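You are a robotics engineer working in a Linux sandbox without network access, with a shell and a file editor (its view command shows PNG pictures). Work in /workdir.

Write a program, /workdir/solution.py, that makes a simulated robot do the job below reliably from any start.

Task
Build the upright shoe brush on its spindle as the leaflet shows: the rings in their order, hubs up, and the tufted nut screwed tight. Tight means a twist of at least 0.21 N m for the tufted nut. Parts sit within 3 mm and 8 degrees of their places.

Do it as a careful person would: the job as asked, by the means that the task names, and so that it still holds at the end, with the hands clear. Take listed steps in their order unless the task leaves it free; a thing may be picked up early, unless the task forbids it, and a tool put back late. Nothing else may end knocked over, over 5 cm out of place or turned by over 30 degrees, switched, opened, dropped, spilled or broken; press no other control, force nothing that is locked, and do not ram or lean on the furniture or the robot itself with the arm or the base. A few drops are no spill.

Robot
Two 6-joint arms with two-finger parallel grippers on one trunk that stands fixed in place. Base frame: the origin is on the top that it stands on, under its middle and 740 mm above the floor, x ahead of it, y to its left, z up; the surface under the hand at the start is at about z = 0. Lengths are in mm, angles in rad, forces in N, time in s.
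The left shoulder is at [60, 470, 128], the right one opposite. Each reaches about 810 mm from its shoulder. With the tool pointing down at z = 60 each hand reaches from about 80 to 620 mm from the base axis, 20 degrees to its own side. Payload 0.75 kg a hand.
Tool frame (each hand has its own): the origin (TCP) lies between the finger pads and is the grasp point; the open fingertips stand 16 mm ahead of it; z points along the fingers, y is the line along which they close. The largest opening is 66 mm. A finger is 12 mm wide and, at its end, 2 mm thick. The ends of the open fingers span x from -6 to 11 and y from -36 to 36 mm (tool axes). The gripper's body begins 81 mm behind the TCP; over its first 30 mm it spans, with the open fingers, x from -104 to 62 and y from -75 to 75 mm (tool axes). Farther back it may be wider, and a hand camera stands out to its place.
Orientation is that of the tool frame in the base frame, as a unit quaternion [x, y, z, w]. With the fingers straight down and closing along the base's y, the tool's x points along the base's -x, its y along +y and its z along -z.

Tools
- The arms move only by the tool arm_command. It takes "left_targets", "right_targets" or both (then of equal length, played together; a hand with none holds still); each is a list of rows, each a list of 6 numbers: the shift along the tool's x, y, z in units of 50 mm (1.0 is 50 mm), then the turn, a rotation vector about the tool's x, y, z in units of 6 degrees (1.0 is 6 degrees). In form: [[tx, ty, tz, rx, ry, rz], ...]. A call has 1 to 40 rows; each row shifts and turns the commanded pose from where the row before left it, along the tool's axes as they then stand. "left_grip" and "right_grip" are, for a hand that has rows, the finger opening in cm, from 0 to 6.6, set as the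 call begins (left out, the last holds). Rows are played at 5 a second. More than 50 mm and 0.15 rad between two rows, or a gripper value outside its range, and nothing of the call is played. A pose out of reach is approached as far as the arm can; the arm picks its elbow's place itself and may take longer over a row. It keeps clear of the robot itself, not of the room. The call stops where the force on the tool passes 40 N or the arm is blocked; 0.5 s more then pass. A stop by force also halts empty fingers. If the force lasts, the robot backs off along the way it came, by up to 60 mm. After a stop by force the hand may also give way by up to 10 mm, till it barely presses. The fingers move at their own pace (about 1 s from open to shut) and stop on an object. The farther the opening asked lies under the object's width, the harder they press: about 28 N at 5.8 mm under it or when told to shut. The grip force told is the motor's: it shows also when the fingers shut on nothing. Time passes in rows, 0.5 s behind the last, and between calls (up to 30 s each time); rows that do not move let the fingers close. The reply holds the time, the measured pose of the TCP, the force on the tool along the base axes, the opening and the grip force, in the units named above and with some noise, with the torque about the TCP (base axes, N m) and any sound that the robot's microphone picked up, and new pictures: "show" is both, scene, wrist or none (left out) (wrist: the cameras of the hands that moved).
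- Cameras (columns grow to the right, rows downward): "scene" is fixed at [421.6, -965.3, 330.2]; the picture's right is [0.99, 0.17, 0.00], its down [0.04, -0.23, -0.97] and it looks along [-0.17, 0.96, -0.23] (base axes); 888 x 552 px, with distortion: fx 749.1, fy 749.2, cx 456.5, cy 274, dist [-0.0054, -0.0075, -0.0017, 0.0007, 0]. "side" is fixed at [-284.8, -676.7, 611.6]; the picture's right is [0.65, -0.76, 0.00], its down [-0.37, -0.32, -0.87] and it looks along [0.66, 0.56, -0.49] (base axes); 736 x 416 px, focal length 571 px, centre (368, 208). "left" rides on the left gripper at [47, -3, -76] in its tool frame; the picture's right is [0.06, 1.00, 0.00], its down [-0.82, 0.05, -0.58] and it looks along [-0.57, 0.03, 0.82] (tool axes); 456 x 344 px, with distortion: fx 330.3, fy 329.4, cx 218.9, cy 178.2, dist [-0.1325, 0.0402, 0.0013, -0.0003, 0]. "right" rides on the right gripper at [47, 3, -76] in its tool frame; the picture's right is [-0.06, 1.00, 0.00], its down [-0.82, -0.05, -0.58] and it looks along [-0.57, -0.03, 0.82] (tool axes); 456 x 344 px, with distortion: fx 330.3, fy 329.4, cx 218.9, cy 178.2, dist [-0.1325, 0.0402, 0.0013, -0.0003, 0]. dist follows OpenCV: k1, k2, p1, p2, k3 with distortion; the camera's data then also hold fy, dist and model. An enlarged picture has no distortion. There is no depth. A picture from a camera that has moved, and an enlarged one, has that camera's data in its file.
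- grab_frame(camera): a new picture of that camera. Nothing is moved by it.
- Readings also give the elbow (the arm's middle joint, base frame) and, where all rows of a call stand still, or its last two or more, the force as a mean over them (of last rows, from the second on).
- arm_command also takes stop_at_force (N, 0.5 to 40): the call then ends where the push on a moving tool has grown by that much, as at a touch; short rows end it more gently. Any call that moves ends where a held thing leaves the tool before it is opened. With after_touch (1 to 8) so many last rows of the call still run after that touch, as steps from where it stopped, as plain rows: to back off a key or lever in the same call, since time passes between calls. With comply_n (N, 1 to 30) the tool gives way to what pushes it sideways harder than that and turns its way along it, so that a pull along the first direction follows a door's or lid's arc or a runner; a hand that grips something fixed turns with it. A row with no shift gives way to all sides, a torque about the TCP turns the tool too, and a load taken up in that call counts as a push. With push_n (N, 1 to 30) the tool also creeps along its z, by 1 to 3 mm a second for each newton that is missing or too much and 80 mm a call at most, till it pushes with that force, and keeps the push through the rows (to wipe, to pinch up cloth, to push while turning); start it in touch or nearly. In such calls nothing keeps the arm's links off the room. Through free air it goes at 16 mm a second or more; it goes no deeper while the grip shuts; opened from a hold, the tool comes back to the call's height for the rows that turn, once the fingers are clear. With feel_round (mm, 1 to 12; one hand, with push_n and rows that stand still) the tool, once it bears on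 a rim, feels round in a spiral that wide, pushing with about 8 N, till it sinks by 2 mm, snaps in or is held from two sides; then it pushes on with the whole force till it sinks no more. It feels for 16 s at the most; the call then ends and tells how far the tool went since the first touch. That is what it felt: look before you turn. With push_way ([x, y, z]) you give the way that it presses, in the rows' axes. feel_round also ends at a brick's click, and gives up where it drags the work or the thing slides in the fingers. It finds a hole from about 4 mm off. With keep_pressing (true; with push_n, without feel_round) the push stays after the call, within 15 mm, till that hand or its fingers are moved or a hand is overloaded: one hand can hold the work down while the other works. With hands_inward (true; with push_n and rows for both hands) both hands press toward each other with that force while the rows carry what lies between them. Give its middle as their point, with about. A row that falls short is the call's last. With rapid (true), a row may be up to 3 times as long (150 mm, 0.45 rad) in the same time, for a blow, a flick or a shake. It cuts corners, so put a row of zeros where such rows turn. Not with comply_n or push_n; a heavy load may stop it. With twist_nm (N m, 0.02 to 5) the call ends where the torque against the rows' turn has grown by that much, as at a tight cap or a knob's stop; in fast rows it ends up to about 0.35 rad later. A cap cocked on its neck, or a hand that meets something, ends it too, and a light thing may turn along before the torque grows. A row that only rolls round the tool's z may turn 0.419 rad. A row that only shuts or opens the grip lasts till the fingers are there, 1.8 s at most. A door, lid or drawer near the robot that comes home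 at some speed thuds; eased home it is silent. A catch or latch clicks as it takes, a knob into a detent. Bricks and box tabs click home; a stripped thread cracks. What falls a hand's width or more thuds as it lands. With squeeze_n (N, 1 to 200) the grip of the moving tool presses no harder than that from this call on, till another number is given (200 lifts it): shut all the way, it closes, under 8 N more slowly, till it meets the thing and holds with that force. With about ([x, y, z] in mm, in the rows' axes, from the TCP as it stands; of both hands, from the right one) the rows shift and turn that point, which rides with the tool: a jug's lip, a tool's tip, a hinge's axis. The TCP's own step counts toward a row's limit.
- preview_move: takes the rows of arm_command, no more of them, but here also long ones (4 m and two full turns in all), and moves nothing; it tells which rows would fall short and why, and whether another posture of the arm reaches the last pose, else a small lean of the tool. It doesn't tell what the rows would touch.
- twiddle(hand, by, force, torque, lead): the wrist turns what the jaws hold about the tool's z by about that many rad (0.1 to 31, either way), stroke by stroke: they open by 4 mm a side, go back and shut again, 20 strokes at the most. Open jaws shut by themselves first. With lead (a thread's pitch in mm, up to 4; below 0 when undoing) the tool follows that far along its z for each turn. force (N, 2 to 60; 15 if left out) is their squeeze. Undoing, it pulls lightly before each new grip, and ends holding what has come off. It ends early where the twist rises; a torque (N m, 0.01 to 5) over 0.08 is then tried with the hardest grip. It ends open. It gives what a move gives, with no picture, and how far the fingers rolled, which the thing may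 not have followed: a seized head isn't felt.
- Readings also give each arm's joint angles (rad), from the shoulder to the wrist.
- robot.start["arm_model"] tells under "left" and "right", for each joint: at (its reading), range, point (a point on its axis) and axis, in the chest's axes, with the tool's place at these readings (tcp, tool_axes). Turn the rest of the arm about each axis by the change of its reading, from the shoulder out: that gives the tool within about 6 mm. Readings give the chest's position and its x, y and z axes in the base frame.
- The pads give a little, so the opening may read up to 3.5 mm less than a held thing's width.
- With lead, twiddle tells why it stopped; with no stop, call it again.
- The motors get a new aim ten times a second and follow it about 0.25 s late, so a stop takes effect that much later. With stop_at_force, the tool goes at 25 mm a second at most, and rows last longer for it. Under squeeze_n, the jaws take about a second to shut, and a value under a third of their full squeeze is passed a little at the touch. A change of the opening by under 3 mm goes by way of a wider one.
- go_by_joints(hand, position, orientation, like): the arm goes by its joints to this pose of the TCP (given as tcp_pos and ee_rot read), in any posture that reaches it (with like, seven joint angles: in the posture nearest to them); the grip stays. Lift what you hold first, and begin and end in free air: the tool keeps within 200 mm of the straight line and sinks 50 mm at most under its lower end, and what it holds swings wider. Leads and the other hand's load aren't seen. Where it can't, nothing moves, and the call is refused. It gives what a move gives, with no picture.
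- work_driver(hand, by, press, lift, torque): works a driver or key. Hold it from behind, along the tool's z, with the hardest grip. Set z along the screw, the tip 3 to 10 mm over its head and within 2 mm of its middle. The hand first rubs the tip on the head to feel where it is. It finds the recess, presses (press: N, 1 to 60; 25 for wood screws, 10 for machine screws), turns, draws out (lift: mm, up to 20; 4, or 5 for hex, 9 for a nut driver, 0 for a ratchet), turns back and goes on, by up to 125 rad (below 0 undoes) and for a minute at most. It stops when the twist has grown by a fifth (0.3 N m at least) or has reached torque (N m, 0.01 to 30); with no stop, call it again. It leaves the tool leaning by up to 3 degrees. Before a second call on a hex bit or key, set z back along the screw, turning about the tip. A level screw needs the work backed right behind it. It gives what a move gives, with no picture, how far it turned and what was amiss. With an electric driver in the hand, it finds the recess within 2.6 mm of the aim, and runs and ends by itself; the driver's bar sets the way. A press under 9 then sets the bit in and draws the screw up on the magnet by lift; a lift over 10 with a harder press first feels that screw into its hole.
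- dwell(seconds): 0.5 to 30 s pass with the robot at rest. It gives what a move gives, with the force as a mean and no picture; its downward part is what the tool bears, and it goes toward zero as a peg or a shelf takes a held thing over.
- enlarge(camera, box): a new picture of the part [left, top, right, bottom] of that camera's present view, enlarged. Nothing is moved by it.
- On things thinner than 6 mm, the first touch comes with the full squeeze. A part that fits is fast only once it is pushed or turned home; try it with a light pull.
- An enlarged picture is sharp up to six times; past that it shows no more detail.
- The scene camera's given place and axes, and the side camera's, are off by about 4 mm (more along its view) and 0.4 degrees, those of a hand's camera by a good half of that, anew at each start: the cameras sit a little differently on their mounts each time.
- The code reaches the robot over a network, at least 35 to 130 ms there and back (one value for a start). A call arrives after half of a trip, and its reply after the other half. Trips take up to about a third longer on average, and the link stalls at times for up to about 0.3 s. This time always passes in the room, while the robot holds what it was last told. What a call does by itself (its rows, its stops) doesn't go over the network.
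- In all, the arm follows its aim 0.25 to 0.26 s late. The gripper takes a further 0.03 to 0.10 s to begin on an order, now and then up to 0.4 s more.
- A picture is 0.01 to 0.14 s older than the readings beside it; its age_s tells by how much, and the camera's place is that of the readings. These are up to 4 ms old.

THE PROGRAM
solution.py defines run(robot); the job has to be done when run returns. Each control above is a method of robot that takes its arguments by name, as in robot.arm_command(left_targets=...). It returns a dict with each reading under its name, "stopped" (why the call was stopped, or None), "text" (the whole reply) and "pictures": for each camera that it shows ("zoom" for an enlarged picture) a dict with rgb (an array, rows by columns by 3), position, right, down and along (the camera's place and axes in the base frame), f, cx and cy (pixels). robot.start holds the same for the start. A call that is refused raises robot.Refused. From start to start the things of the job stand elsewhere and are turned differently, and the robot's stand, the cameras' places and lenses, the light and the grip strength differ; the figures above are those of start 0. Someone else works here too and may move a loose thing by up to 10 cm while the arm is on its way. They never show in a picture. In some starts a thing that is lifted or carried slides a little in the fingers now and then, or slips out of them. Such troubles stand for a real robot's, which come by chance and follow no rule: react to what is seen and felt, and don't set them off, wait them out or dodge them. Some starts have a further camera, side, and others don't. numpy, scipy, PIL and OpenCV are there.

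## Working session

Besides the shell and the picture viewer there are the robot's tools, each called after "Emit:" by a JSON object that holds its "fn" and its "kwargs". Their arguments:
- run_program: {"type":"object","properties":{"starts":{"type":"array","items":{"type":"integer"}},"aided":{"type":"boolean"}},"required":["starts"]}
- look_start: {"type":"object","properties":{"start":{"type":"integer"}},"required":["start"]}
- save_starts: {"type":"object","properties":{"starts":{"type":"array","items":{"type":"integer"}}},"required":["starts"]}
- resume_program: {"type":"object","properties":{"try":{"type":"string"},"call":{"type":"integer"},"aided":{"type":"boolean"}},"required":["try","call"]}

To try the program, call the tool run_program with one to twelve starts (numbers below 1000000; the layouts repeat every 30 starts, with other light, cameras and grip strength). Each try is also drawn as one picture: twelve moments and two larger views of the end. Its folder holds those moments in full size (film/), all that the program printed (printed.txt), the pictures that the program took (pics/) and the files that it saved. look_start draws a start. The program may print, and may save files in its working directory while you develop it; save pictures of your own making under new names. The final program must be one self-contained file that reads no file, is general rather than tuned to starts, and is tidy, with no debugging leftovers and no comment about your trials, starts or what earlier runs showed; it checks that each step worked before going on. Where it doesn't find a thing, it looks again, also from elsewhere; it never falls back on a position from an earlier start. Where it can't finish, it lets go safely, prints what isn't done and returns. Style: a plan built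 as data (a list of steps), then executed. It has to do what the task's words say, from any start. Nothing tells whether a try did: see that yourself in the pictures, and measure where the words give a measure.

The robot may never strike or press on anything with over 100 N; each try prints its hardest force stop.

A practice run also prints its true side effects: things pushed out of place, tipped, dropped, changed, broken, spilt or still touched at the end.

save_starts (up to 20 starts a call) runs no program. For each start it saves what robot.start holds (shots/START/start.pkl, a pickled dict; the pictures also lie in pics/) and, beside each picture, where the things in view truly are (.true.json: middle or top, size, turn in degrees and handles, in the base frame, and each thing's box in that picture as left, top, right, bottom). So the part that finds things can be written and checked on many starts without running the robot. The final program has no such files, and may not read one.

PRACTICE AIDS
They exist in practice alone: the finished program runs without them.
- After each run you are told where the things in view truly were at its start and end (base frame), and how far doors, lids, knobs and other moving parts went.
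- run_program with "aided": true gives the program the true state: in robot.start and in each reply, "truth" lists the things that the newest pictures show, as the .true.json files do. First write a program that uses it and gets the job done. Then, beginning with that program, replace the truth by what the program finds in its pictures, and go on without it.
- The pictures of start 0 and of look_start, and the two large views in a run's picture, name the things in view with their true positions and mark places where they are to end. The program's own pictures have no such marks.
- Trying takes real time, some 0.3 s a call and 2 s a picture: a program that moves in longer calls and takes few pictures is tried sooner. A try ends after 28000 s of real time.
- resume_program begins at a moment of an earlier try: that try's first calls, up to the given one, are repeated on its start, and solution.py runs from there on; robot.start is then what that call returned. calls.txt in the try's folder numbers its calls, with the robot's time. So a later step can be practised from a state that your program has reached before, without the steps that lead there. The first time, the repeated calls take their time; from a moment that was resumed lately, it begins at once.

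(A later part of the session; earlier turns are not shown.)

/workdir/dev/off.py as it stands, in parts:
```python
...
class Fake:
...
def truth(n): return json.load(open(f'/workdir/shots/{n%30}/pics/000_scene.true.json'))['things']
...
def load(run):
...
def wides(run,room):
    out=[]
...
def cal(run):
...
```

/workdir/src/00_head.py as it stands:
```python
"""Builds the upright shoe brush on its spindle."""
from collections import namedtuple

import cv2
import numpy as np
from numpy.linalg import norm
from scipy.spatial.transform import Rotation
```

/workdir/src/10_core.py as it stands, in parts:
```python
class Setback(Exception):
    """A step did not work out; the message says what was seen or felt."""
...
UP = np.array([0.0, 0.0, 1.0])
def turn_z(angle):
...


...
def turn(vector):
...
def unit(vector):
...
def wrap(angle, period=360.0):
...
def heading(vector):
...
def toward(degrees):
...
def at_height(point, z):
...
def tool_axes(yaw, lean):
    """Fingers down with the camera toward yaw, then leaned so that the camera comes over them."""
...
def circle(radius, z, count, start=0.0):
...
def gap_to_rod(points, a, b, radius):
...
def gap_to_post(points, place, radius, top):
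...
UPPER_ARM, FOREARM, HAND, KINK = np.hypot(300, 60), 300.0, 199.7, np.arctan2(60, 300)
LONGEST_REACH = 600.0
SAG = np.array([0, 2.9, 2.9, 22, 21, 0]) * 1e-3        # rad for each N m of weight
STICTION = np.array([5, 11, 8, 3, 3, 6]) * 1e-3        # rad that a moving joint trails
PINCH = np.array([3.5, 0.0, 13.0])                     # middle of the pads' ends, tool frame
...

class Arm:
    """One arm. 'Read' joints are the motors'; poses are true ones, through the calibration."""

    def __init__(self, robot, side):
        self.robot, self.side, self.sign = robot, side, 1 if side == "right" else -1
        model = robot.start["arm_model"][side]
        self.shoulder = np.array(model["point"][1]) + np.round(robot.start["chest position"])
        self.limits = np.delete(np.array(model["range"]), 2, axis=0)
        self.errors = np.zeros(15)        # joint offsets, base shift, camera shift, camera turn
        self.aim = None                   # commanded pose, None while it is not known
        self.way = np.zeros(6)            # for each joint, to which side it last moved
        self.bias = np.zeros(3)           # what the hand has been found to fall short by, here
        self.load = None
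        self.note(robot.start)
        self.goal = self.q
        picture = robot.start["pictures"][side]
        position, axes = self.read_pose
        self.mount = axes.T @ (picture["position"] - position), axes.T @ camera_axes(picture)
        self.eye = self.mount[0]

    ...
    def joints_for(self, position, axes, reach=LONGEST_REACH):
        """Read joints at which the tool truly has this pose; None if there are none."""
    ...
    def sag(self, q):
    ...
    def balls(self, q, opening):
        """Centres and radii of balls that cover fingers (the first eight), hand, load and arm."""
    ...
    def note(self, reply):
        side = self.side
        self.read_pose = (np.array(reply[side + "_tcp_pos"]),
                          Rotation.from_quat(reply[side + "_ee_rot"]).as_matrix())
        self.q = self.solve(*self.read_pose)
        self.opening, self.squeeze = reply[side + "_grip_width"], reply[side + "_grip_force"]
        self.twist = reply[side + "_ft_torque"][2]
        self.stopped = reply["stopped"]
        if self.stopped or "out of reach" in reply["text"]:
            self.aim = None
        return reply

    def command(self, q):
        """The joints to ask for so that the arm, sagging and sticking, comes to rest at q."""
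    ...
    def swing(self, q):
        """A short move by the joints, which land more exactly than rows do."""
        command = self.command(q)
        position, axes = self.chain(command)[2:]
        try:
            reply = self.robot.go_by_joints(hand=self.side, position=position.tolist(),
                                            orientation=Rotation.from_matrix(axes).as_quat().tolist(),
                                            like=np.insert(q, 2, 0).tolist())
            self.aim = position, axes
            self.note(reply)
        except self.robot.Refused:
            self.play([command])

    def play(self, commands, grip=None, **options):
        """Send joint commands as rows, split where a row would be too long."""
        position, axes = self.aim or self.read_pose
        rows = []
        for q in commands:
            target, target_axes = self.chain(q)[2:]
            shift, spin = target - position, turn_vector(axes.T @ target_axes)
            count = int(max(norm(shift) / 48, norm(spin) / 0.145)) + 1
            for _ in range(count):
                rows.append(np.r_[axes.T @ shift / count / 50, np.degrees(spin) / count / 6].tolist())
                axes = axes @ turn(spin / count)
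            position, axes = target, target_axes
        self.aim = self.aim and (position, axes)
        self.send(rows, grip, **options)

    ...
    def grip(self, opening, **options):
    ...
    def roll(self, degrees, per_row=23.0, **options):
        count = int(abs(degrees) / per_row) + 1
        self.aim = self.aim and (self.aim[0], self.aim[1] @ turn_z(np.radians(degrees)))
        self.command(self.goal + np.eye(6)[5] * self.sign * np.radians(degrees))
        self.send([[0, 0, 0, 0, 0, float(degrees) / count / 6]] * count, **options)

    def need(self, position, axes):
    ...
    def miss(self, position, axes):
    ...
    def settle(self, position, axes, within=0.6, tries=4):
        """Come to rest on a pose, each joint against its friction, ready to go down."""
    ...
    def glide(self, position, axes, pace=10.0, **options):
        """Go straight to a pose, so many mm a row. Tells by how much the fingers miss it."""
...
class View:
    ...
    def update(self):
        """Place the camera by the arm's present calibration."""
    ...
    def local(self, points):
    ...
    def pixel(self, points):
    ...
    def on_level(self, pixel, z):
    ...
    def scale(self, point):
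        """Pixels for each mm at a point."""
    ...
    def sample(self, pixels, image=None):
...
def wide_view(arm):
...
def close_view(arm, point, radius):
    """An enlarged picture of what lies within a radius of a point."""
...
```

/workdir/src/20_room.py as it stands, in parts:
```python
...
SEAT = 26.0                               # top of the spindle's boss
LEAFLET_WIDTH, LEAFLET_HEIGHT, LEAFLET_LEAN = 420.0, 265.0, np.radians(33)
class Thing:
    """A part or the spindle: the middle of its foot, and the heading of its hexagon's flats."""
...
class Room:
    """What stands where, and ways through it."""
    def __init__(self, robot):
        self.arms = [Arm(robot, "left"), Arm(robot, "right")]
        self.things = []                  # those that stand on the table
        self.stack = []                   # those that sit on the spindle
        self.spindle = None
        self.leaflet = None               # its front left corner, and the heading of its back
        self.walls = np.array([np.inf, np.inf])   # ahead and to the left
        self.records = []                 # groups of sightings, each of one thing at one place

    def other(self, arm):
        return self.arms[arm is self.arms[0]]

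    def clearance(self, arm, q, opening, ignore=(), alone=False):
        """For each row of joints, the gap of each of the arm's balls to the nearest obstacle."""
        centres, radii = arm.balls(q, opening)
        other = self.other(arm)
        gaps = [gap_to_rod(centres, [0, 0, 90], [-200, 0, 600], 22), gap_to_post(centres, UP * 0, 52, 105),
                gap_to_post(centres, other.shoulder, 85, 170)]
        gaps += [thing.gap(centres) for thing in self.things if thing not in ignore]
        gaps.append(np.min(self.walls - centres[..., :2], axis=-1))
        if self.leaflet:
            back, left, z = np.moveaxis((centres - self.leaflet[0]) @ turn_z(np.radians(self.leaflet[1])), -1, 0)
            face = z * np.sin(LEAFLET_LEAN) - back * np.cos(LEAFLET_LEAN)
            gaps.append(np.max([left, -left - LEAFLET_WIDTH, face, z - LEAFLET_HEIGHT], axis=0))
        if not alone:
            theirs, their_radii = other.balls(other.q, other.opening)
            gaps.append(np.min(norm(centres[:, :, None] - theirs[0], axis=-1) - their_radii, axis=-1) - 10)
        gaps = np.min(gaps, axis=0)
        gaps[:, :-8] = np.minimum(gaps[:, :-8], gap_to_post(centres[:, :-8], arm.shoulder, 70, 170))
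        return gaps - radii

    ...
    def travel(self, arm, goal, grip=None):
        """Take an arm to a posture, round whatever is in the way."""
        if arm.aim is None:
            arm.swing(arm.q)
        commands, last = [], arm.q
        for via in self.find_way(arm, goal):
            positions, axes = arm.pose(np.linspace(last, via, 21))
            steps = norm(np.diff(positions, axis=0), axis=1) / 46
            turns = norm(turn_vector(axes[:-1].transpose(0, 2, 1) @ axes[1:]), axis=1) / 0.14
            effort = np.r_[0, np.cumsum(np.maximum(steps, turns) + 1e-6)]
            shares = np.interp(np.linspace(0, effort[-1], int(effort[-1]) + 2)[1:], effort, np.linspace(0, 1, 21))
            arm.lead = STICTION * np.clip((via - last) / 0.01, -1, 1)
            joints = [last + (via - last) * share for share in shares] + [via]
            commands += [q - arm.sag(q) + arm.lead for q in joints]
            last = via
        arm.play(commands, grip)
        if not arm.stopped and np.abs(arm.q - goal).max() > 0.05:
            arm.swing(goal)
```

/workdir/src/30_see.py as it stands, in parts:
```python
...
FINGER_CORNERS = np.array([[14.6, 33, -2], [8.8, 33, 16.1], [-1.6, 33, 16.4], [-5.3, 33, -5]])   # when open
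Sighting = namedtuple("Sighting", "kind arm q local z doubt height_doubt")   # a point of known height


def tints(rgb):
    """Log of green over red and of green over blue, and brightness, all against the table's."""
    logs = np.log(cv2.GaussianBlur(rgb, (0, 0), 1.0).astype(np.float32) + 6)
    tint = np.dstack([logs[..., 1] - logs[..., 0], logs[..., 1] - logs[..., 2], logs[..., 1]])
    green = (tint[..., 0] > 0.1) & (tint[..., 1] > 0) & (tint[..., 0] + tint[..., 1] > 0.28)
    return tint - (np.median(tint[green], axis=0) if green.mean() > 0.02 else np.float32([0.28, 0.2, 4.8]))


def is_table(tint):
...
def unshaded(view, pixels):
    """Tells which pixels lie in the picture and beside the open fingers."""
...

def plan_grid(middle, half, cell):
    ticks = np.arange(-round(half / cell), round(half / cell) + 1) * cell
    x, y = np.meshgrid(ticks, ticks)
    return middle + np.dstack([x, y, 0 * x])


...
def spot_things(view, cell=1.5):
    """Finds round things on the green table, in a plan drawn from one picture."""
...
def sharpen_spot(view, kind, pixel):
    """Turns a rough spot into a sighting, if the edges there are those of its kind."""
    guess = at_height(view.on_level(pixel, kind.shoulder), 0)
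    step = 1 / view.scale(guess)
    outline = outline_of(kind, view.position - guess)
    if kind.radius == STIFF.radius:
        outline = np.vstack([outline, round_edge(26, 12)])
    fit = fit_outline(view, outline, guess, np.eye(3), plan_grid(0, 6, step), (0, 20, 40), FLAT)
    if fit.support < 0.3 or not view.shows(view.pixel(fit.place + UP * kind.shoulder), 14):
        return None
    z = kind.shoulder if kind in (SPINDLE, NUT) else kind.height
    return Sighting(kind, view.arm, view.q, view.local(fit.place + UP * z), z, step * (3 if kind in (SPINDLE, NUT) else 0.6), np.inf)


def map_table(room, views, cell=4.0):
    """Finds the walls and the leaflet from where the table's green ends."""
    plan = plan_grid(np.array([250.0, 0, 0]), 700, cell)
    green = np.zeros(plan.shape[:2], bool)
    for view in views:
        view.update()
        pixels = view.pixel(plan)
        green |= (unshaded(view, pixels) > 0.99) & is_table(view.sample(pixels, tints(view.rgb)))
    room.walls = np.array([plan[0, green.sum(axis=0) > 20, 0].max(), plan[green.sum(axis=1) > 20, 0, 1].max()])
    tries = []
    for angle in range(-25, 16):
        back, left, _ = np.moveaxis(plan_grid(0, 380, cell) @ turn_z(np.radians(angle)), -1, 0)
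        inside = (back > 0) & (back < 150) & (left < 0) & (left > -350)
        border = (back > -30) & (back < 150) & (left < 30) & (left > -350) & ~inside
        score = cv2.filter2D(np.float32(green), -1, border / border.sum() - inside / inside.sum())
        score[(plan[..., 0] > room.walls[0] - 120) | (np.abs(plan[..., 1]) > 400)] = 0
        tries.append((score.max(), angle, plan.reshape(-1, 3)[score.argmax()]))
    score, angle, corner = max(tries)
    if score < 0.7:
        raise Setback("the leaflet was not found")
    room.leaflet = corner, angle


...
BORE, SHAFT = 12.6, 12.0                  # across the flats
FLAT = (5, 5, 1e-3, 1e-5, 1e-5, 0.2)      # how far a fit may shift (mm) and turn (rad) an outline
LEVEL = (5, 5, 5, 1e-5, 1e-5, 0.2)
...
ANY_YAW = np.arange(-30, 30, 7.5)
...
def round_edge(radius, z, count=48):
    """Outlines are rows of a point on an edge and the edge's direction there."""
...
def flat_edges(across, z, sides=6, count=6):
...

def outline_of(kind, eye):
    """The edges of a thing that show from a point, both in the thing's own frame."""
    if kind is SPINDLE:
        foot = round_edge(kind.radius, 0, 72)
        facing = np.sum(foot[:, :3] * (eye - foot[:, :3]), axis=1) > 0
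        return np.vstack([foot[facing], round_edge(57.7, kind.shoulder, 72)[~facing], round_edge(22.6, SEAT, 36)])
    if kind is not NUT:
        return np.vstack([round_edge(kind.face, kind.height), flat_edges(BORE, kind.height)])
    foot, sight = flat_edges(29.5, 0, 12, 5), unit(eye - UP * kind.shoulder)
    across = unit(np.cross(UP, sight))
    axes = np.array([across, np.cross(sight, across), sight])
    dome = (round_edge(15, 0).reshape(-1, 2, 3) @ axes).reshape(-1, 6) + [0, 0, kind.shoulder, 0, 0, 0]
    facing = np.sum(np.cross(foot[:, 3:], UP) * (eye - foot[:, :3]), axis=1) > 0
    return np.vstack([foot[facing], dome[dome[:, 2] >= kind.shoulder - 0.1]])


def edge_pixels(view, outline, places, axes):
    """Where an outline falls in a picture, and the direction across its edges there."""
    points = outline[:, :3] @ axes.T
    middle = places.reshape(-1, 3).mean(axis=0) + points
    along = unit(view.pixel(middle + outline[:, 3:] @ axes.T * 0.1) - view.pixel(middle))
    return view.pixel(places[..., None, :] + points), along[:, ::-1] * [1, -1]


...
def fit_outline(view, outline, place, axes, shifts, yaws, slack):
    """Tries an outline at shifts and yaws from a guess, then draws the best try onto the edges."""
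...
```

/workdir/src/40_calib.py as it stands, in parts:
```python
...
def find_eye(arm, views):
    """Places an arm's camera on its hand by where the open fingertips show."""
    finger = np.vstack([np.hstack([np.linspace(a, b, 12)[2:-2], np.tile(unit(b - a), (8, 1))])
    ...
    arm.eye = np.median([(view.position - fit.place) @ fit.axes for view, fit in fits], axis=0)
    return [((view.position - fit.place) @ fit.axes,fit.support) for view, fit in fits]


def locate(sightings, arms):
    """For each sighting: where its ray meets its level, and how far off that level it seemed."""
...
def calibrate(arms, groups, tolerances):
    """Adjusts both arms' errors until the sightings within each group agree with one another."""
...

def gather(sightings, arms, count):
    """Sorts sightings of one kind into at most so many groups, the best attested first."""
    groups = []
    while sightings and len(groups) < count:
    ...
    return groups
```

```bash
cd /workdir && python - <<'E'
p='src/10_core.py';s=open(p).read()
s=s.replace("""        self.aim = None                   # commanded pose, None while it is not known
""","")
s=s.replace("""        self.goal = self.q
""","""        self.forget_aim()
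""",1)
s=s.replace("""            self.aim = None
        return reply
""","""            self.forget_aim()

    def forget_aim(self):
        \"\"\"Rows count from the commanded pose, which is now known only roughly.\"\"\"
        self.aim, self.goal, self.aim_known = self.read_pose, self.q, False
""")
s=s.replace("""        self.twist = reply[side + "_ft_torque"][2]
""","""        self.twist = -np.dot(reply[side + "_ft_torque"], self.read_pose[1][:, 2])
""")
s=s.replace("""            self.aim = position, axes
            self.note(reply)
""","""            self.aim, self.aim_known = (position, axes), True
            self.note(reply)
""")
s=s.replace("position, axes = self.aim or self.read_pose","position, axes = self.aim")
s=s.replace("self.aim = self.aim and (position, axes)","self.aim = position, axes")
s=s.replace("self.aim = self.aim and (self.aim[0], self.aim[1] @ turn_z(np.radians(degrees)))","self.aim = self.aim[0], self.aim[1] @ turn_z(np.radians(degrees))")
s=s.replace('''        self.opening, self.squeeze = reply[side + "_grip_width"], reply[side + "_grip_force"]
''','''        self.opening = reply[side + "_grip_width"]
''')
s=s.replace('''class Arm:
''','''def pinch_pose(point, yaw, lean):
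    axes = tool_axes(yaw, lean)
    return point - axes @ PINCH, axes


def gaze_pose(target, distance, yaw, lean):
    """A pose in which the camera sees a target between the fingertips, so far beyond them."""
    slant = np.radians(lean - 26)
    return pinch_pose(target + distance * (UP * np.cos(slant) - toward(yaw) * np.sin(slant)), yaw, lean)


def raised(pose, height):
    return pose[0] + UP * height, pose[1]


class Arm:
''')
open(p,'w').write(s)

p='src/20_room.py';s=open(p).read()
a=s.index("Kind = ");b=s.index("SEAT = ")
s=s[:a]+'''# radius up to the shoulder, radius of the top face, and for the fingers: width, height, way past the axis
Kind = namedtuple("Kind", "name radius shoulder height face width pinch past")
SPINDLE = Kind("spindle", 58.0, 14.0, 199.0, 3.0, 12.0, 62.0, 5.0)
COLLAR = Kind("drive collar", 20.0, 14.0, 14.0, 20.0, 36.5, 8.5, 0.0)
STIFF = Kind("stiff ring", 27.0, 13.0, 23.0, 12.0, 21.6, 20.0, 0.0)
FIBRE = STIFF._replace(name="fibre ring")
SOFT = STIFF._replace(name="soft ring")
WASHER = Kind("clamp washer", 16.0, 11.0, 11.0, 16.0, 29.5, 7.5, 0.0)
NUT = Kind("tufted nut", 15.0, 21.0, 29.2, 9.05, 28.3, 7.0, 3.0)
'''+s[b:]
s=s.replace("""        if arm.aim is None:
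            arm.swing(arm.q)
        commands, last = [], arm.q
""","""        if not arm.aim_known:
            arm.swing(arm.q)
        commands, last, arm.bias = [], arm.q, np.zeros(3)
""")
s=s.replace("""            arm.lead = STICTION * np.clip((via - last) / 0.01, -1, 1)
            joints = [last + (via - last) * share for share in shares] + [via]
            commands += [q - arm.sag(q) + arm.lead for q in joints]
""","""            commands += [arm.command(last + (via - last) * share) for share in np.r_[shares, 1]]
""")
s+='''
    def park(self, arm):
        rest = np.array([0.4, -0.35, 1.6, 0, 1.9, arm.q[5]])
        if np.abs(arm.q - rest).max() > 0.1:
            self.travel(arm, rest)

    def go(self, arm, pose, grip=None):
        self.park(self.other(arm))
        self.travel(arm, arm.need(*pose), grip)

    def choose(self, arm, pose_for, options, rises=(0,), opening=OPEN, ignore=(), least=3.0):
        """The handiest option whose pose the arm can take, also raised by each rise; or None."""
        best, lowest = None, np.inf
        for option in options:
            pose = pose_for(option)
            joints = [arm.joints_for(*raised(pose, rise)) for rise in rises]
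            if any(q is None or abs(q[5]) > 2.92 for q in joints):
                continue
            q = np.array(joints)
            gap = self.clearance(arm, q, opening, ignore, alone=True).min()
            strain = np.abs(q[:, 3]) + 2 * np.maximum(1 - q[:, 2], 0) + 2 * np.maximum(0.7 - q[:, 4], 0)
            cost = strain.max() + 0.12 * np.abs(q[0] - arm.q).max() - min(gap, least + 18) / 10
            if gap > least and cost < lowest:
                best, lowest = option, cost
        return best

    def by_nearness(self, place):
        return sorted(self.arms, key=lambda arm: norm(place - arm.shoulder))
'''
open(p,'w').write(s)
p='src/10_core.py';s=open(p).read()
s=s.replace("LONGEST_REACH = 600.0\n","LONGEST_REACH, OPEN = 600.0, 66.0\n")
open(p,'w').write(s)

p='src/30_see.py';s=open(p).read()
a=s.index("    foot, sight = flat_edges(29.5");b=s.index("def edge_pixels")
s=s[:a]+'''    foot = flat_edges(29, 0, 12, 5)
    return np.vstack([foot[faces(foot, eye)], round_edge(kind.face, kind.height)])


'''+s[b:]
s=s.replace('''        facing = np.sum(foot[:, :3] * (eye - foot[:, :3]), axis=1) > 0
        return np.vstack([foot[facing], round_edge(57.7, kind.shoulder, 72)[~facing], round_edge(22.6, SEAT, 36)])
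''','''        near = faces(foot, eye)
        return np.vstack([foot[near], round_edge(57.7, kind.shoulder, 72)[~near], round_edge(22.6, SEAT, 36)])
''')
s=s.replace('''def outline_of(''','''def faces(outline, eye):
    """Tells where the wall that stands on an outline faces a point."""
    return np.sum(np.cross(outline[:, 3:], UP) * (eye - outline[:, :3]), axis=1) > 0


def outline_of(''')
s=s.replace('''        outline = np.vstack([outline, round_edge(26, 12)])
    fit = fit_outline(view, outline, guess, np.eye(3), plan_grid(0, 6, step), (0, 20, 40), FLAT)
''','''        outline = np.vstack([outline, round_edge(26, 12)])
    if kind is NUT:
        tufts = round_edge(14.3, kind.shoulder)
        outline = np.vstack([outline, tufts[~faces(tufts, view.position - guess)]])
    yaws = [0] if kind in (SPINDLE, NUT) else [-20, 0, 20]
    fit = fit_outline(view, outline, guess, np.eye(3), plan_grid(0, 7, step), yaws, FLAT)
''')
s=s.replace('''    guess = at_height(view.on_level(pixel, kind.shoulder), 0)
''','''    guess = at_height(view.on_level(pixel, min(kind.shoulder, 14)), 0)
''')
s=s.replace('''    z = kind.shoulder if kind in (SPINDLE, NUT) else kind.height
    return Sighting(kind, view.arm, view.q, view.local(fit.place + UP * z), z, step * (3 if kind in (SPINDLE, NUT) else 0.6), np.inf)
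''','''    z = kind.shoulder if kind in (SPINDLE, NUT) else kind.height
    return sight(view, kind, fit.place, z, step * (2 if kind in (SPINDLE, NUT) else 0.6))
''')
s=s.replace('''def tints(rgb):''','''def sight(view, kind, place, z, doubt, height_doubt=np.inf):
    return Sighting(kind, view.arm, view.q, view.local(place + UP * z), z, doubt, height_doubt)


def tints(rgb):''')
s=s.replace('''def plan_grid(''','''def is_bare(view, place, radius):
    """Tells whether a picture shows nothing but table round a place."""
    pixels = view.pixel(place + np.vstack([circle(radius * share, 0, 16) for share in (0.3, 0.65, 1)]))
    return unshaded(view, pixels).min() > 0.99 and is_table(view.sample(pixels, tints(view.rgb))).mean() > 0.95


def plan_grid(''')
open(p,'w').write(s)

p='src/40_calib.py';s=open(p).read()
s=s.replace("    return [((view.position - fit.place) @ fit.axes,fit.support) for view, fit in fits]\n","    for view in views:\n        view.update()\n")
s=s[:s.index("\n\ndef gather")]
open(p,'w').write(s)
E
cat > src/50_stock.py <<'E'


# ----------------------------------------------------------- finding things

ANY_HEADING = range(0, 360, 15)
SURVEY = {"left": [(320, 300, 20), (200, 300, 20), (280, 220, 140), (240, 100, 180), (280, 340, 180), (240, 380, 180)],
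          "right": [(320, -300, -20), (200, -260, 0), (320, -180, -60), (360, -380, -100), (200, -380, -160),
                    (40, -180, -140)]}    # x, y and yaw of the hand
TABLE_PATCHES = [np.array([x, y, 0.0]) for x in (-40, 140, 320, 500) for y in (-400, -200, 0, 200, 400)]


def refresh(room):
    """Brings the calibration, and with it the place of each thing, up to date."""
    calibrate(room.arms, [group for group in room.records if group], [1, 0])
    for thing in room.things:
        if thing.sightings:
            close = [sighting for sighting in thing.sightings if sighting.doubt <= CLOSE]
            thing.place = at_height(np.median(locate(close[-1:] or thing.sightings, room.arms), axis=0), 0)


def set_down(room, thing, place):
    """Notes that a thing stands at a place where it has not been seen yet."""
    thing.place, thing.sightings = at_height(place, 0), []
    room.records.append(thing.sightings)
    if thing not in room.things:
        room.things.append(thing)


def take_stock(room, view, sightings):
    """Enters what a picture shows, and strikes out what it shows to be gone."""
    room.things = [thing for thing in room.things if thing is room.spindle or not is_bare(view, thing.place, 14)]
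    for sighting, place in zip(sightings, locate(sightings, room.arms) * [1, 1, 0]):
        large = sighting.kind is SPINDLE
        if room.stack and gap_to_rod(np.linspace(place, view.position, 40), room.spindle.place + UP * SEAT,
                                     room.spindle.place + UP * room.seat(), 30).min() < 0:
            continue
        known = [thing for thing in room.things
                 if (thing.kind is SPINDLE) == large and norm(thing.place - place) < (25 if large else 14)]
        thing = known[0] if known else room.spindle if large and room.spindle else Thing(sighting.kind, place)
        if not known:
            set_down(room, thing, place)
        thing.sightings.append(sighting)
        votes = [each.kind for each in thing.sightings]
        thing.kind = max(votes, key=lambda kind: votes.count(kind) * (2.5 if kind is WASHER else 1))


def look_over(room, place, leans=(26, 45)):
    """Takes stock round a place. Returns the picture, or None if no hand can see there."""
    for arm in room.by_nearness(place):
        stance = room.choose(arm, lambda option: gaze_pose(place, 270, *option), product(ANY_HEADING, leans), least=25)
        if stance:
            room.go(arm, gaze_pose(place, 270, *stance), OPEN)
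            view = wide_view(arm)
            take_stock(room, view, spot_things(view))
            return view
    return None


def of_kind(room, kind):
    """The things of a kind on the table, the best attested first."""
    return sorted((thing for thing in room.things if thing.kind is kind), key=lambda thing: -len(thing.sightings))


def search(room, kind, count=1):
    """Looks over the table, from where a thing was last missed, until so many of a kind are known."""
    patches = sorted(TABLE_PATCHES + [room.missed_at], key=lambda patch: norm(patch - room.missed_at))
    for lean, patch in product((26, 45), patches):
        if len(of_kind(room, kind)) < count:
            look_over(room, patch, [lean])
    if len(of_kind(room, kind)) < count:
        raise Setback("no %s was found on the table" % kind.name)
    return of_kind(room, kind)


def survey(room):
    """Looks over the whole table with both hands, which also calibrates the arms."""
    for arm in room.arms:
        if arm.pose()[0][2] < 340:
            arm.play([arm.q + np.array([0, -0.3, 0, 0, 0.15, 0]) * share for share in (0.33, 0.66, 1)])
    rounds = {arm: [arm.need(np.array([x, y, 320.0]), tool_axes(yaw, 15)) for x, y, yaw in SURVEY[arm.side]]
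              for arm in room.arms}
    for arm in room.arms:
        room.travel(arm, rounds[arm][0], OPEN)
    views = []
    for arm in room.arms:
        for q in rounds[arm]:
            room.travel(arm, q)
            views.append(wide_view(arm))
        find_eye(arm, [view for view in views if view.arm is arm])
    spots = [spot_things(view) for view in views]
    sightings = sum(spots, [])
    if len(sightings) < 8:
        raise Setback("too little of the brush is to be seen")
    kinds = dict.fromkeys(sighting.kind for sighting in sightings)
    calibrate(room.arms, [[each for each in sightings if each.kind is kind] for kind in kinds],
              [60, 50, 40, 30, 20, 12, 8, 4, 2, 1, 0])
    map_table(room, views)
    for view, found in zip(views, spots):
        take_stock(room, view, found)
    refresh(room)
    room.spindle, *mistaken = search(room, SPINDLE)
    room.things = [thing for thing in room.things if thing not in mistaken]
    for kind in dict.fromkeys(PARTS):
        search(room, kind, PARTS.count(kind))
E
cat > src/60_handle.py <<'E'


# ------------------------------------------------- picking up, putting down

HOVER = 45.0                              # over a grasp, from where a part is looked at
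LEAN = 28.0                               # puts the camera over the fingertips, to look through a bore


def grasp_pose(thing, yaw, lean):
    return pinch_pose(thing.place + UP * thing.kind.pinch + toward(yaw) * thing.kind.past, yaw, lean)


def carry_pose(thing, foot, yaw):
    """The pose in which a held thing is upright, with its foot at a point and its flats toward yaw."""
    axes = turn_z(np.radians(yaw)) @ thing.hold[1].T
    return foot - axes @ thing.hold[0], axes


def ajar(kind):
    return kind.width + 19


def choose_grasp(room, arm, thing, leans):
    """A yaw and a lean at which the fingers meet two flats of a thing, or None."""
    yaws = ANY_HEADING if thing.yaw is None else thing.yaw + 90 + np.arange(0, 360, 30 if thing.kind is NUT else 60)
    return room.choose(arm, lambda option: grasp_pose(thing, *option), product(yaws, leans), (0, 20, HOVER),
                       ajar(thing.kind), [thing])


def inspect_part(room, arm, thing, grasp):
    """Measures a part's place and yaw from over a grasp."""
    kind = thing.kind
    room.go(arm, raised(grasp_pose(thing, *grasp), HOVER), ajar(kind))
    view = close_view(arm, thing.place + UP * kind.shoulder, 33)
    fit = fit_outline(view, outline_of(kind, view.position - thing.place), thing.place, np.eye(3),
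                      plan_grid(0, 10, 2 / view.scale(thing.place)), ANY_YAW / (2 if kind is NUT else 1), LEVEL)
    if fit.support < 0.4:
        room.things.remove(thing)
        room.missed_at = thing.place
        raise Setback("the %s is not where it was seen" % kind.name)
    thing.yaw = heading(fit.axes[:, 0])
    thing.sightings.append(sight(view, kind, fit.place, kind.height, CLOSE, 1.0))
    refresh(room)


def pick(room, arm, thing, grasp):
    kind = thing.kind
    inspect_part(room, arm, thing, grasp)
    askew = wrap(thing.yaw + 90 - grasp[0], 30 if kind is NUT else 60)
    if abs(askew) > 6:
        raise Setback("the %s is not turned as it was seen" % kind.name)
    pose = grasp_pose(thing, grasp[0] + askew, grasp[1])
    arm.settle(*raised(pose, 12), within=0.8, tries=3)
    arm.step(*pose)
    arm.grip(0)
    if abs(arm.opening - kind.width) > 3:
        raise Setback("the fingers shut to %.1f mm on the %s" % (arm.opening, kind.name))
    position, axes = arm.pose()
    thing.hold = (thing.place - position) @ axes * [1, 0, 1], pose[1].T @ turn_z(np.radians(thing.yaw))
    room.things.remove(thing)
    arm.load = thing
    arm.glide(*raised(pose, HOVER))
    look_at_load(room, arm)


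def feel_load(room, arm):
    kind = arm.load.kind
    if arm.opening < kind.width - 4:
        room.missed_at, arm.load = at_height(arm.point(PINCH), 0), None
        raise Setback("the %s slipped out of the fingers" % kind.name)


def look_at_load(room, arm):
    """Measures how a part sits between the fingers. Returns the picture."""
    feel_load(room, arm)
    thing, kind = arm.load, arm.load.kind
    view = close_view(arm, arm.point(thing.hold[0]), 34 if kind is NUT else 30)
    position, tool = view.tool
    foot, axes = position + tool @ thing.hold[0], tool @ thing.hold[1]
    shifts = [plan_grid(UP * z, 6, 2 / view.scale(foot)) for z in (-6, -3, 0, 3)]
    fit = fit_outline(view, outline_of(kind, (view.position - foot) @ axes), foot, axes, shifts, (-7, 0, 7), LEVEL)
    if fit.support < 0.3:
        raise Setback("the %s is not to be made out between the fingers" % kind.name)
    thing.hold = (fit.place - position) @ tool, tool.T @ fit.axes
    return view


def free_spots(room, near, keep_off=()):
    """Places on the table with room round them, the best first."""
    spots = plan_grid(np.array([280.0, 0, 0]), 400, 20).reshape(-1, 3)
    spots = spots[spots[:, 0] > 100]
    gaps = [room.fixtures(spots + UP * 10) - 50] + [norm(spots - place, axis=1) - 100 for place in keep_off]
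    gaps += [norm(spots - thing.place, axis=1) - thing.kind.radius - 30 * (thing is room.spindle)
             for thing in room.things]
    gaps = np.min(gaps, axis=0)
    order = np.argsort(near(spots) - 2 * np.minimum(gaps, 80))
    return spots[order[gaps[order] > 50]]


def put_down(room, arm, spots):
    """Stands the held part on the first of these spots that the arm reaches."""
    thing = arm.load
    for spot in spots:
        yaw = room.choose(arm, lambda yaw: carry_pose(thing, spot, yaw), ANY_HEADING, (0, HOVER), ajar(thing.kind))
        if yaw is None:
            continue
        room.go(arm, raised(carry_pose(thing, spot, yaw), HOVER))
        look_at_load(room, arm)
        pose = carry_pose(thing, spot, yaw)
        if arm.glide(*raised(pose, 4))[2] < 5:
            arm.glide(*raised(pose, -2 - max(arm.miss(*raised(pose, 4))[2], 0)), pace=3)
            arm.grip(ajar(thing.kind))
            set_down(room, thing, arm.point(thing.hold[0]))
            thing.yaw, arm.load = yaw, None
        arm.glide(*raised(pose, HOVER))
        if not arm.load:
            return
    raise Setback("there is no room to put the %s down" % thing.kind.name)


def move_part(room, thing, receiver, keep_off=()):
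    """Moves a part to a free spot that suits an arm."""
    for arm in room.by_nearness(thing.place):
        leans = (LEAN, 0, 40)
        if not choose_grasp(room, arm, thing, leans):
            continue

        def remoteness(spots):
            stretches = [np.abs(norm((spots - each.shoulder)[:, :2], axis=1) - 430) for each in (arm, receiver)]
            return np.maximum(np.max(stretches, axis=0), 110) + 0.1 * norm(spots - thing.place, axis=1)

        look_over(room, next(iter(free_spots(room, remoteness, keep_off)), thing.place))
        if thing.yaw is None:
            inspect_part(room, arm, thing, choose_grasp(room, arm, thing, leans))
        grasp = choose_grasp(room, arm, thing, leans)
        if grasp:
            pick(room, arm, thing, grasp)
            return put_down(room, arm, free_spots(room, remoteness, keep_off))
    raise Setback("no hand can get at the %s" % thing.kind.name)


def fetch(room, kind, arms, lean):
    """Takes a part into one of these hands, by way of the other hand if need be. Returns the arm."""
    for _ in range(3):
        thing = search(room, kind)[0]
        for arm in (arm for arm in room.by_nearness(thing.place) if arm in arms):
            grasp = choose_grasp(room, arm, thing, [lean])
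            if grasp and thing.yaw is None:
                inspect_part(room, arm, thing, grasp)
                grasp = choose_grasp(room, arm, thing, [lean])
            if grasp:
                pick(room, arm, thing, grasp)
                return arm
        move_part(room, thing, arms[0])
    raise Setback("the %s cannot be brought to the spindle" % kind.name)
E
cat > src/70_spindle.py <<'E'


# -------------------------------------------------------------- the spindle

TIP, HEXAGON_TOP = SPINDLE.height, 179.5
TIP_EDGE = round_edge(SPINDLE.face, TIP, 36)
LOWEST_PINCH = 115.0                      # below it the spindle's tip would meet the camera
UPRIGHT_REACH = 512.0                     # from a shoulder, for fingers straight down over the tip


def view_from_aside(room, arm):
    """Measures where the spindle stands. Returns the picture, and its foot and tip as seen in it."""
    spindle = room.spindle
    middle = spindle.place + UP * 120
    yaw = room.choose(arm, lambda yaw: gaze_pose(middle, 165, yaw, 48), room.headings(), least=15)
    if yaw is None:
        raise Setback("the %s hand cannot look at the spindle" % arm.side)
    room.go(arm, gaze_pose(middle, 165, yaw, 48), OPEN)
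    view = close_view(arm, spindle.place + UP * 70, 85)
    outline = outline_of(SPINDLE, view.position - spindle.place)
    base = fit_outline(view, outline, spindle.place, np.eye(3), plan_grid(0, 16, 1), [0], FLAT)
    tip = fit_outline(view, TIP_EDGE, base.place, np.eye(3), plan_grid(0, 6, 0.3), [0], FLAT)
    if base.support < 0.3 or tip.support < 0.35:
        look_over(room, spindle.place)
        raise Setback("the spindle is not where it was seen")
    set_down(room, spindle, tip.place)
    spindle.sightings += [sight(view, SPINDLE, base.place, SPINDLE.shoulder, 0.6),
                          sight(view, SPINDLE, tip.place, TIP, CLOSE)]
    return view, base.place, tip.place + UP * TIP


def view_from_above(room, arm):
    """Measures the spindle's tip, and the yaw of its hexagon."""
    spindle = room.spindle
    point = spindle.place + UP * (TIP + 32)
    yaw = room.choose(arm, lambda yaw: pinch_pose(point, yaw, LEAN), ANY_HEADING)
    if yaw is None:
        raise Setback("the %s hand cannot get over the spindle" % arm.side)
    room.go(arm, pinch_pose(point, yaw, LEAN))
    view = close_view(arm, spindle.place + UP * TIP, 17)
    outline = np.vstack([TIP_EDGE, flat_edges(SHAFT, HEXAGON_TOP)])
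    fit = fit_outline(view, outline, spindle.place, np.eye(3), plan_grid(0, 7, 0.2), np.arange(-30, 30, 6), FLAT)
    if fit.support < 0.4:
        raise Setback("the spindle's tip is not to be made out")
    spindle.yaw = heading(fit.axes[:, 0])
    spindle.sightings.append(sight(view, SPINDLE, fit.place, TIP, CLOSE))
    refresh(room)


def plan_slide(room, arm):
    """The goal to which the spindle is best slid toward an arm, and the parts in its way."""
    start, parts = room.spindle.place, [thing for thing in room.things if thing is not room.spindle]
    plans = []
    for angle in np.arange(-8, 8.1, 0.5):
        goal = at_height(arm.shoulder + toward(heading(start - arm.shoulder) + angle) * (UPRIGHT_REACH - 10), 0)
        blocking = [part for part in parts if gap_to_rod(part.place, start + unit(goal - start) * 10, goal,
                                                         SPINDLE.radius + part.kind.radius) < 10]
        cramped = max(150 - room.fixtures(goal + UP * 100), 0)
        plans.append((80 * len(blocking) + norm(goal - start) + cramped, angle, goal, blocking))
    return min(plans)[2:]


def slide_spindle(room, arm, goal):
    """Takes the bare shaft low down and slides the spindle over the table."""
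    spindle = room.spindle
    way = unit(goal - spindle.place)
    yaws = sorted(spindle.yaw + 90 + np.arange(0, 360, 60), key=lambda yaw: abs(toward(yaw) @ way))
    options = (room.choose(arm, lambda yaw: grasp_pose(spindle, yaw, 48), yaws[:count], (0, 80, 170), 44, [spindle], 12)
               for count in (2, 4, 6))
    yaw = next((yaw for yaw in options if yaw is not None), None)
    if yaw is None:
        raise Setback("the spindle's shaft cannot be taken")
    position, axes = pose = grasp_pose(spindle, yaw, 48)
    room.go(arm, raised(pose, 170), 44)
    arm.glide(*raised(pose, 10), pace=15)
    arm.settle(*pose, within=1.0)
    arm.grip(0)
    if abs(arm.opening - SPINDLE.width) < 2.5:
        end = position + goal - spindle.place
        lag = -arm.glide(end, axes, pace=3) @ way
        arm.glide(end + way * np.clip(lag, 0, 15), axes, pace=3)
        position = at_height(arm.pose()[0], position[2])
        arm.glide(position, axes, pace=3)
    arm.grip(44)
    set_down(room, spindle, spindle.place + position - pose[0])
    arm.glide(position + UP * 170, axes, pace=15)


def ready_spindle(room):
    """Measures the spindle, and slides it nearer if no hand could turn the nut on it."""
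    arm = room.by_nearness(room.spindle.place)[0]
    for _ in range(5):
        view_from_aside(room, arm)
        view_from_above(room, arm)
        if norm((room.spindle.place - arm.shoulder - arm.errors[6:9])[:2]) < UPRIGHT_REACH:
            return
        goal, blocking = plan_slide(room, arm)
        for part in blocking:
            move_part(room, part, arm, np.linspace(room.spindle.place, goal, 4))
        if not blocking:
            slide_spindle(room, arm, goal)
    raise Setback("the spindle is out of reach for the nut")


def threading_yaw(room, arm, kind, pose_for):
    """The best yaw for a part that matches the shaft's, or None if the arm has none."""
    depth = TIP + 30 - max(room.seat(), LOWEST_PINCH - kind.pinch)
    return room.choose(arm, lambda yaw: pose_for(room.spindle.place + UP * (TIP + 30), yaw),
                       room.spindle.yaw + np.arange(0, 360, 60), (0, -depth / 2, -depth), ajar(kind), [room.spindle])


def find_tip(room, view):
    """Where the spindle stands, by its tip in a picture that also shows the held part."""
    fit = fit_outline(view, TIP_EDGE, room.spindle.place, np.eye(3), plan_grid(0, 5, 0.15), [0], FLAT)
    if fit.support < 0.45:
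        raise Setback("the spindle's tip does not show under the %s" % view.arm.load.kind.name)
    return fit.place


def thread(room, kind):
    """Fetches a part and lets it down over the shaft."""
    spindle = room.spindle
    arms = [arm for arm in room.by_nearness(spindle.place) if threading_yaw(
        room, arm, kind, lambda foot, yaw: pinch_pose(foot + UP * (kind.pinch + 12), yaw + 90, LEAN)) is not None]
    if not arms:
        raise Setback("no hand reaches over the spindle")
    arm = fetch(room, kind, arms, LEAN)
    thing = arm.load
    yaw = threading_yaw(room, arm, kind, partial(carry_pose, thing))
    if yaw is None:
        raise Setback("the %s cannot be turned to match the shaft" % kind.name)
    room.go(arm, carry_pose(thing, spindle.place + UP * (TIP + 30), yaw))
    feel_load(room, arm)
    arm.settle(*carry_pose(thing, spindle.place + UP * (TIP + 20), yaw), within=1.2, tries=2)
    foot = find_tip(room, look_at_load(room, arm))

    def pose(z, twist=0):
        return carry_pose(thing, foot + UP * z, yaw + twist)

    arm.settle(*pose(TIP + 8))
    if arm.step(*pose(TIP - 10))[2] > 6:
        raise Setback("the %s caught on the spindle's tip" % kind.name)
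    for twist in (0, 4, -4, 8, -8, 14, -14):
        if arm.step(*pose(HEXAGON_TOP - 9, twist))[2] < 5.5:
            break
    else:
        raise Setback("the %s does not go onto the hexagon" % kind.name)
    low = max(room.seat() + 0.5, LOWEST_PINCH - kind.pinch)
    for z in np.linspace(HEXAGON_TOP - 9, low, int((HEXAGON_TOP - low) / 20) + 2)[1:]:
        arm.step(*pose(z))
    arm.grip(ajar(kind))
    arm.load = None
    arm.glide(*pose(TIP + 32 - kind.pinch), pace=15)


def is_seated(room, kind):
    """Looks whether a part lies on top of the stack, and if so counts it in."""
    arm = room.by_nearness(room.spindle.place)[0]
    view, foot, tip = view_from_aside(room, arm)
    shaft = (tip - foot) / TIP
    seat = foot + shaft * (room.seat() + kind.height) - UP * kind.height
    shifts = [plan_grid(shaft * z, 0.8, 0.4) for z in np.arange(-8, 8.1)]
    fit = fit_outline(view, round_edge(kind.face, kind.height), seat, np.eye(3), shifts, [0], FLAT)
    heights = np.arange(-12, 12, 0.1)
    misses = view.pixel(seat + UP * kind.height + shaft * heights[:, None]) - view.pixel(fit.place + UP * kind.height)
    height = heights[norm(misses, axis=1).argmin()]
    trace("seat", kind.name, fit.support, height)
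    if fit.support < 0.3 or abs(height) > 5:
        return False
    if kind is not WASHER:
        view_from_above(room, arm)
    room.stack.append(kind)
    return True
E
cat > src/80_nut.py <<'E'


# ------------------------------------------------------------------ the nut

PITCH, NUT_ON_TIP = 1.25, 196.5           # the thread's lead, and the nut's foot before the first turn
STROKE = 330.0                            # degrees: eleven of the nut's twelve flats
TIGHT, AIMED_TWIST = 0.21, 0.29           # N m


def stroke_pose(arm, foot):
    """The pose in which the fingers lie round an upright nut, with the wrist wound back."""
    nut = Thing(NUT, foot)
    yaw = heading(foot - arm.shoulder) + 180
    q = arm.need(*raised(grasp_pose(nut, yaw, 0), foot[2]))
    return raised(grasp_pose(nut, yaw + STROKE / 2 + arm.sign * np.degrees(q[5]), 0), foot[2])


def drawn_back(pose, back, up):
    return pose[0] - pose[1][:, 0] * back + UP * up, pose[1]


def look_at_nut(room, arm):
    """Measures the nut on the spindle from between the open fingers; None if it does not show."""
    guess = at_height(room.spindle.place, max(NUT_ON_TIP - room.turned / 360 * PITCH, room.seat()))
    view = close_view(arm, guess + UP * 12, 30)
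    shifts = [plan_grid(UP * z, 7, 2 / view.scale(guess)) for z in (-2, 1, 4)]
    fit = fit_outline(view, outline_of(NUT, view.position - guess), guess, np.eye(3), shifts, (-10, 0, 10), LEVEL)
    if fit.support < 0.35:
        return None
    set_down(room, room.spindle, view.on_level(view.pixel(fit.place), (fit.place[2] + guess[2]) / 2))
    return fit


def take_nut(room, arm):
    """Opens, winds the wrist back and takes the nut anew, by two flats and on the wrist's axis."""
    height = max(NUT_ON_TIP - room.turned / 360 * PITCH - 0.5, room.seat())
    arm.grip(ajar(NUT))
    arm.roll(-STROKE / 2 - arm.sign * np.degrees(arm.q[5]))
    fit = look_at_nut(room, arm)
    if not fit:
        raise Setback("the tufted nut does not show on the spindle")
    foot = at_height(room.spindle.place, height)
    yaw = heading(stroke_pose(arm, foot)[1][:, 0])
    yaw += wrap(heading(fit.axes[:, 0]) - yaw + 11, 30) - 11
    arm.settle(*raised(grasp_pose(Thing(NUT, foot), yaw, 0), height), within=0.5)
    arm.grip(0)
    if abs(arm.opening - NUT.width) > 2.5:
        raise Setback("the fingers shut to %.1f mm on the tufted nut" % arm.opening)


def turn_nut(room, arm, degrees, **options):
    before = arm.q[5]
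    arm.roll(degrees, **options)
    room.turned += arm.sign * np.degrees(arm.q[5] - before)


def stroke_left(arm):
    return STROKE / 2 - arm.sign * np.degrees(arm.q[5])


def start_nut(room):
    """Fetches the nut, sets it on the tip and gives it its first turn."""
    arm = fetch(room, NUT, room.by_nearness(room.spindle.place)[:1], 0)
    nut, room.turned = arm.load, 0.0
    pose = stroke_pose(arm, room.spindle.place + UP * NUT_ON_TIP)
    room.go(arm, drawn_back(pose, 70, 35))
    arm.glide(*drawn_back(pose, 24, 14))
    foot = find_tip(room, look_at_load(room, arm)) + UP * NUT_ON_TIP
    pose = foot - pose[1] @ nut.hold[0], pose[1]
    arm.settle(*raised(pose, 9), within=0.5, tries=5)
    if arm.step(*raised(pose, -2.5))[2] > 6:
        raise Setback("the tufted nut caught on the spindle's tip")
    turn_nut(room, arm, stroke_left(arm), twist_nm=0.2)
    arm.load = None


def tighten_nut(room):
    """Runs the nut down stroke by stroke, then tightens it by small steps, feeling the twist."""
    arm = room.by_nearness(room.spindle.place)[0]
    idle = [arm.twist]                    # the wrist's own friction
    while room.turned < 4.5 * STROKE and not arm.stopped:
        take_nut(room, arm)
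        turn_nut(room, arm, stroke_left(arm), twist_nm=0.2)
        idle.append(arm.twist)
    twist, most, firm = 0.0, 0.0, 0
    while twist < AIMED_TWIST and firm < 10 and room.turned < 9 * STROKE:
        if stroke_left(arm) < 3 or arm.stopped:
            take_nut(room, arm)
        turn_nut(room, arm, min(3 if twist > 0.07 else 10, stroke_left(arm)))
        readings = [arm.twist]
        while len(readings) < 4 and np.mean(readings) > np.median(idle) + 0.06:
            arm.grip(None)
            readings.append(arm.twist)
        twist = np.mean(readings) - np.median(idle)
        trace("twist", room.turned, twist, np.array(readings), arm.opening)
        most, firm = max(most, twist), firm + (twist > 0.15)
        if twist < 0.07:
            idle.append(readings[0])
    arm.grip(OPEN)
    arm.roll(-STROKE / 2 - arm.sign * np.degrees(arm.q[5]))
    fit = look_at_nut(room, arm)
    arm.glide(*drawn_back(arm.pose(), 70, 35))
    if most < TIGHT or not fit or abs(fit.place[2] - room.seat()) > 3:
        raise Setback("the tufted nut took a twist of %.2f N m" % most)
    print("the tufted nut took a twist of %.2f N m" % most)
E
cat > src/90_plan.py <<'E'


# ----------------------------------------------------------------- the plan

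PARTS = [COLLAR, STIFF, FIBRE, STIFF, SOFT, FIBRE, SOFT, WASHER, NUT]   # the leaflet's order
Step = namedtuple("Step", "name work check tries")
PLAN = ([Step("find the parts", survey, None, 2),
         Step("make the spindle ready", ready_spindle, None, 4)]
        + [Step("put on the " + kind.name, partial(thread, kind=kind), partial(is_seated, kind=kind), 6)
           for kind in PARTS[:-1]]
        + [Step("start the tufted nut", start_nut, None, 5),
           Step("screw the tufted nut tight", tighten_nut, None, 1)])


def let_go(room):
    """Frees both hands: each rises clear, and puts down what it holds."""
    for arm in room.arms:
        if arm.load and arm.opening < arm.load.kind.width - 4:
            room.missed_at, arm.load = at_height(arm.point(PINCH), 0), None
        if not arm.load and arm.opening < 40:
            arm.grip(50)
        point = arm.point(PINCH)
        at_spindle = room.spindle and norm((point - room.spindle.place)[:2]) < 45
        rise = (TIP + (45 if arm.load else 32) if at_spindle else 65) - point[2]
        if rise > 5:
            arm.glide(*raised(arm.pose(), rise))
        if arm.load:
            put_down(room, arm, free_spots(room, lambda spots: norm(spots - point, axis=1)))


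def carry_out(room, step):
    for attempt in range(step.tries):
        try:
            if attempt:
                let_go(room)
                if step.check and step.check(room):
                    return True
            step.work(room)
            if not step.check or step.check(room):
                return True
            raise Setback("it does not show in its place")
        except (Setback, room.robot.Refused) as setback:
            print("%s: %s" % (step.name, setback))
            room.setbacks += 1
    return False


def run(robot):
    room = Room(robot)
    for number, step in enumerate(PLAN):
        if not carry_out(room, step):
            print("not done: " + "; ".join(step.name for step in PLAN[number:]))
            break
    try:
        let_go(room)
        for arm in room.arms:
            room.park(arm)
    except (Setback, robot.Refused) as setback:
        print("clearing the hands: %s" % setback)
E
python - <<'E'
p='/workdir/src/20_room.py';s=open(p).read()
s=s.replace('''        self.arms = [Arm(robot, "left"), Arm(robot, "right")]
''','''        self.robot, self.arms = robot, [Arm(robot, "left"), Arm(robot, "right")]
''')
s=s.replace('''each of one thing at one place

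''','''each of one thing at one place
        self.missed_at = np.array([480.0, 40, 0])   # where a search begins
        self.turned = 0.0                 # degrees that the nut has been screwed on
        self.setbacks = 0

    def seat(self):
        return SEAT + sum(kind.height for kind in self.stack)

    def headings(self):
        return ANY_HEADING

''')
a=s.index("    def clearance(");b=s.index("        if not alone:")
s=s[:a]+'''    def fixtures(self, points):
        """The gaps from points to the robot's mast, the walls and the leaflet."""
        gaps = [gap_to_rod(points, [0, 0, 90], [-200, 0, 600], 22), gap_to_post(points, UP * 0, 52, 105),
                np.min(self.walls - points[..., :2], axis=-1)]
        if self.leaflet:
            back, left, z = np.moveaxis((points - self.leaflet[0]) @ turn_z(np.radians(self.leaflet[1])), -1, 0)
            face = z * np.sin(LEAFLET_LEAN) - back * np.cos(LEAFLET_LEAN)
            gaps.append(np.max([left, -left - LEAFLET_WIDTH, face, z - LEAFLET_HEIGHT], axis=0))
        return np.min(gaps, axis=0)

    def clearance(self, arm, q, opening, ignore=(), alone=False):
        """For each row of joints, the gap of each of the arm's balls to the nearest obstacle."""
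        centres, radii = arm.balls(q, opening)
        other = self.other(arm)
        gaps = [self.fixtures(centres), gap_to_post(centres, other.shoulder, 85, 170)]
        gaps += [thing.gap(centres) for thing in self.things if thing not in ignore]
'''+s[b:]
open(p,'w').write(s)
p='/workdir/src/00_head.py';s=open(p).read()
s=s.replace("from collections import namedtuple\n","from collections import namedtuple\nfrom functools import partial\nfrom itertools import product\n")
open(p,'w').write(s)
p='/workdir/src/30_see.py';s=open(p).read()
s=s.replace("# a point of known height\n","# a point of known height\nCLOSE = 0.25                              # the doubt of a sighting in an enlarged picture, mm\n")
open(p,'w').write(s)
E
cat > dev/t_plan.py <<'E'
from off import *
import time
def true_room(n):
    T=truth(n);room=Room(Fake(n))
    for k,t in zip(K,T):
        th=Thing(k,np.array(t['centre']));th.yaw=t['yaw']+(15 if k is NUT else 0);room.things.append(th)
    room.spindle=room.things[0];L=T[10];room.walls=np.array([720.,620])
    return room,L
if __name__=='__main__':
  for run in sorted(glob.glob('../runs/019_*'))[:5]:
    n=int(run.split('start')[1]);room=cal(run);map_table(room,wides(run,room));L=truth(n)[10]
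    print(n,room.leaflet,L['centre'],L['yaw'],L['size'],(room.leaflet[0]-L['centre'])@turn_z(np.radians(room.leaflet[1])),room.walls)
E
cd dev && python t_plan.py
```

```text
0 (array([ 478., -100.,    0.]), -10) [535.0, -310.0, 133.0] -98.0 [420.0, 193.0, 265.0] [ -92.6   196.91 -133.  ] [706. 552.]
1 (array([330., -24.,   0.]), -10) [391.0, -249.0, 133.0] -100.0 [420.0, 193.0, 265.0] [ -99.14  210.99 -133.  ] [546. 612.]
11 (array([550.,  32.,   0.]), -11) [598.0, -198.0, 133.0] -100.0 [420.0, 193.0, 265.0] [ -91.    216.62 -133.  ] [750. 668.]
13 (array([414.,  40.,   0.]), -9) [482.0, -188.0, 133.0] -99.0 [420.0, 193.0, 265.0] [-102.83  214.56 -133.  ] [638. 660.]
19 (array([402., -84.,   0.]), -6) [472.0, -306.0, 133.0] -95.0 [420.0, 193.0, 265.0] [ -92.82  213.47 -133.  ] [650. 560.]
```

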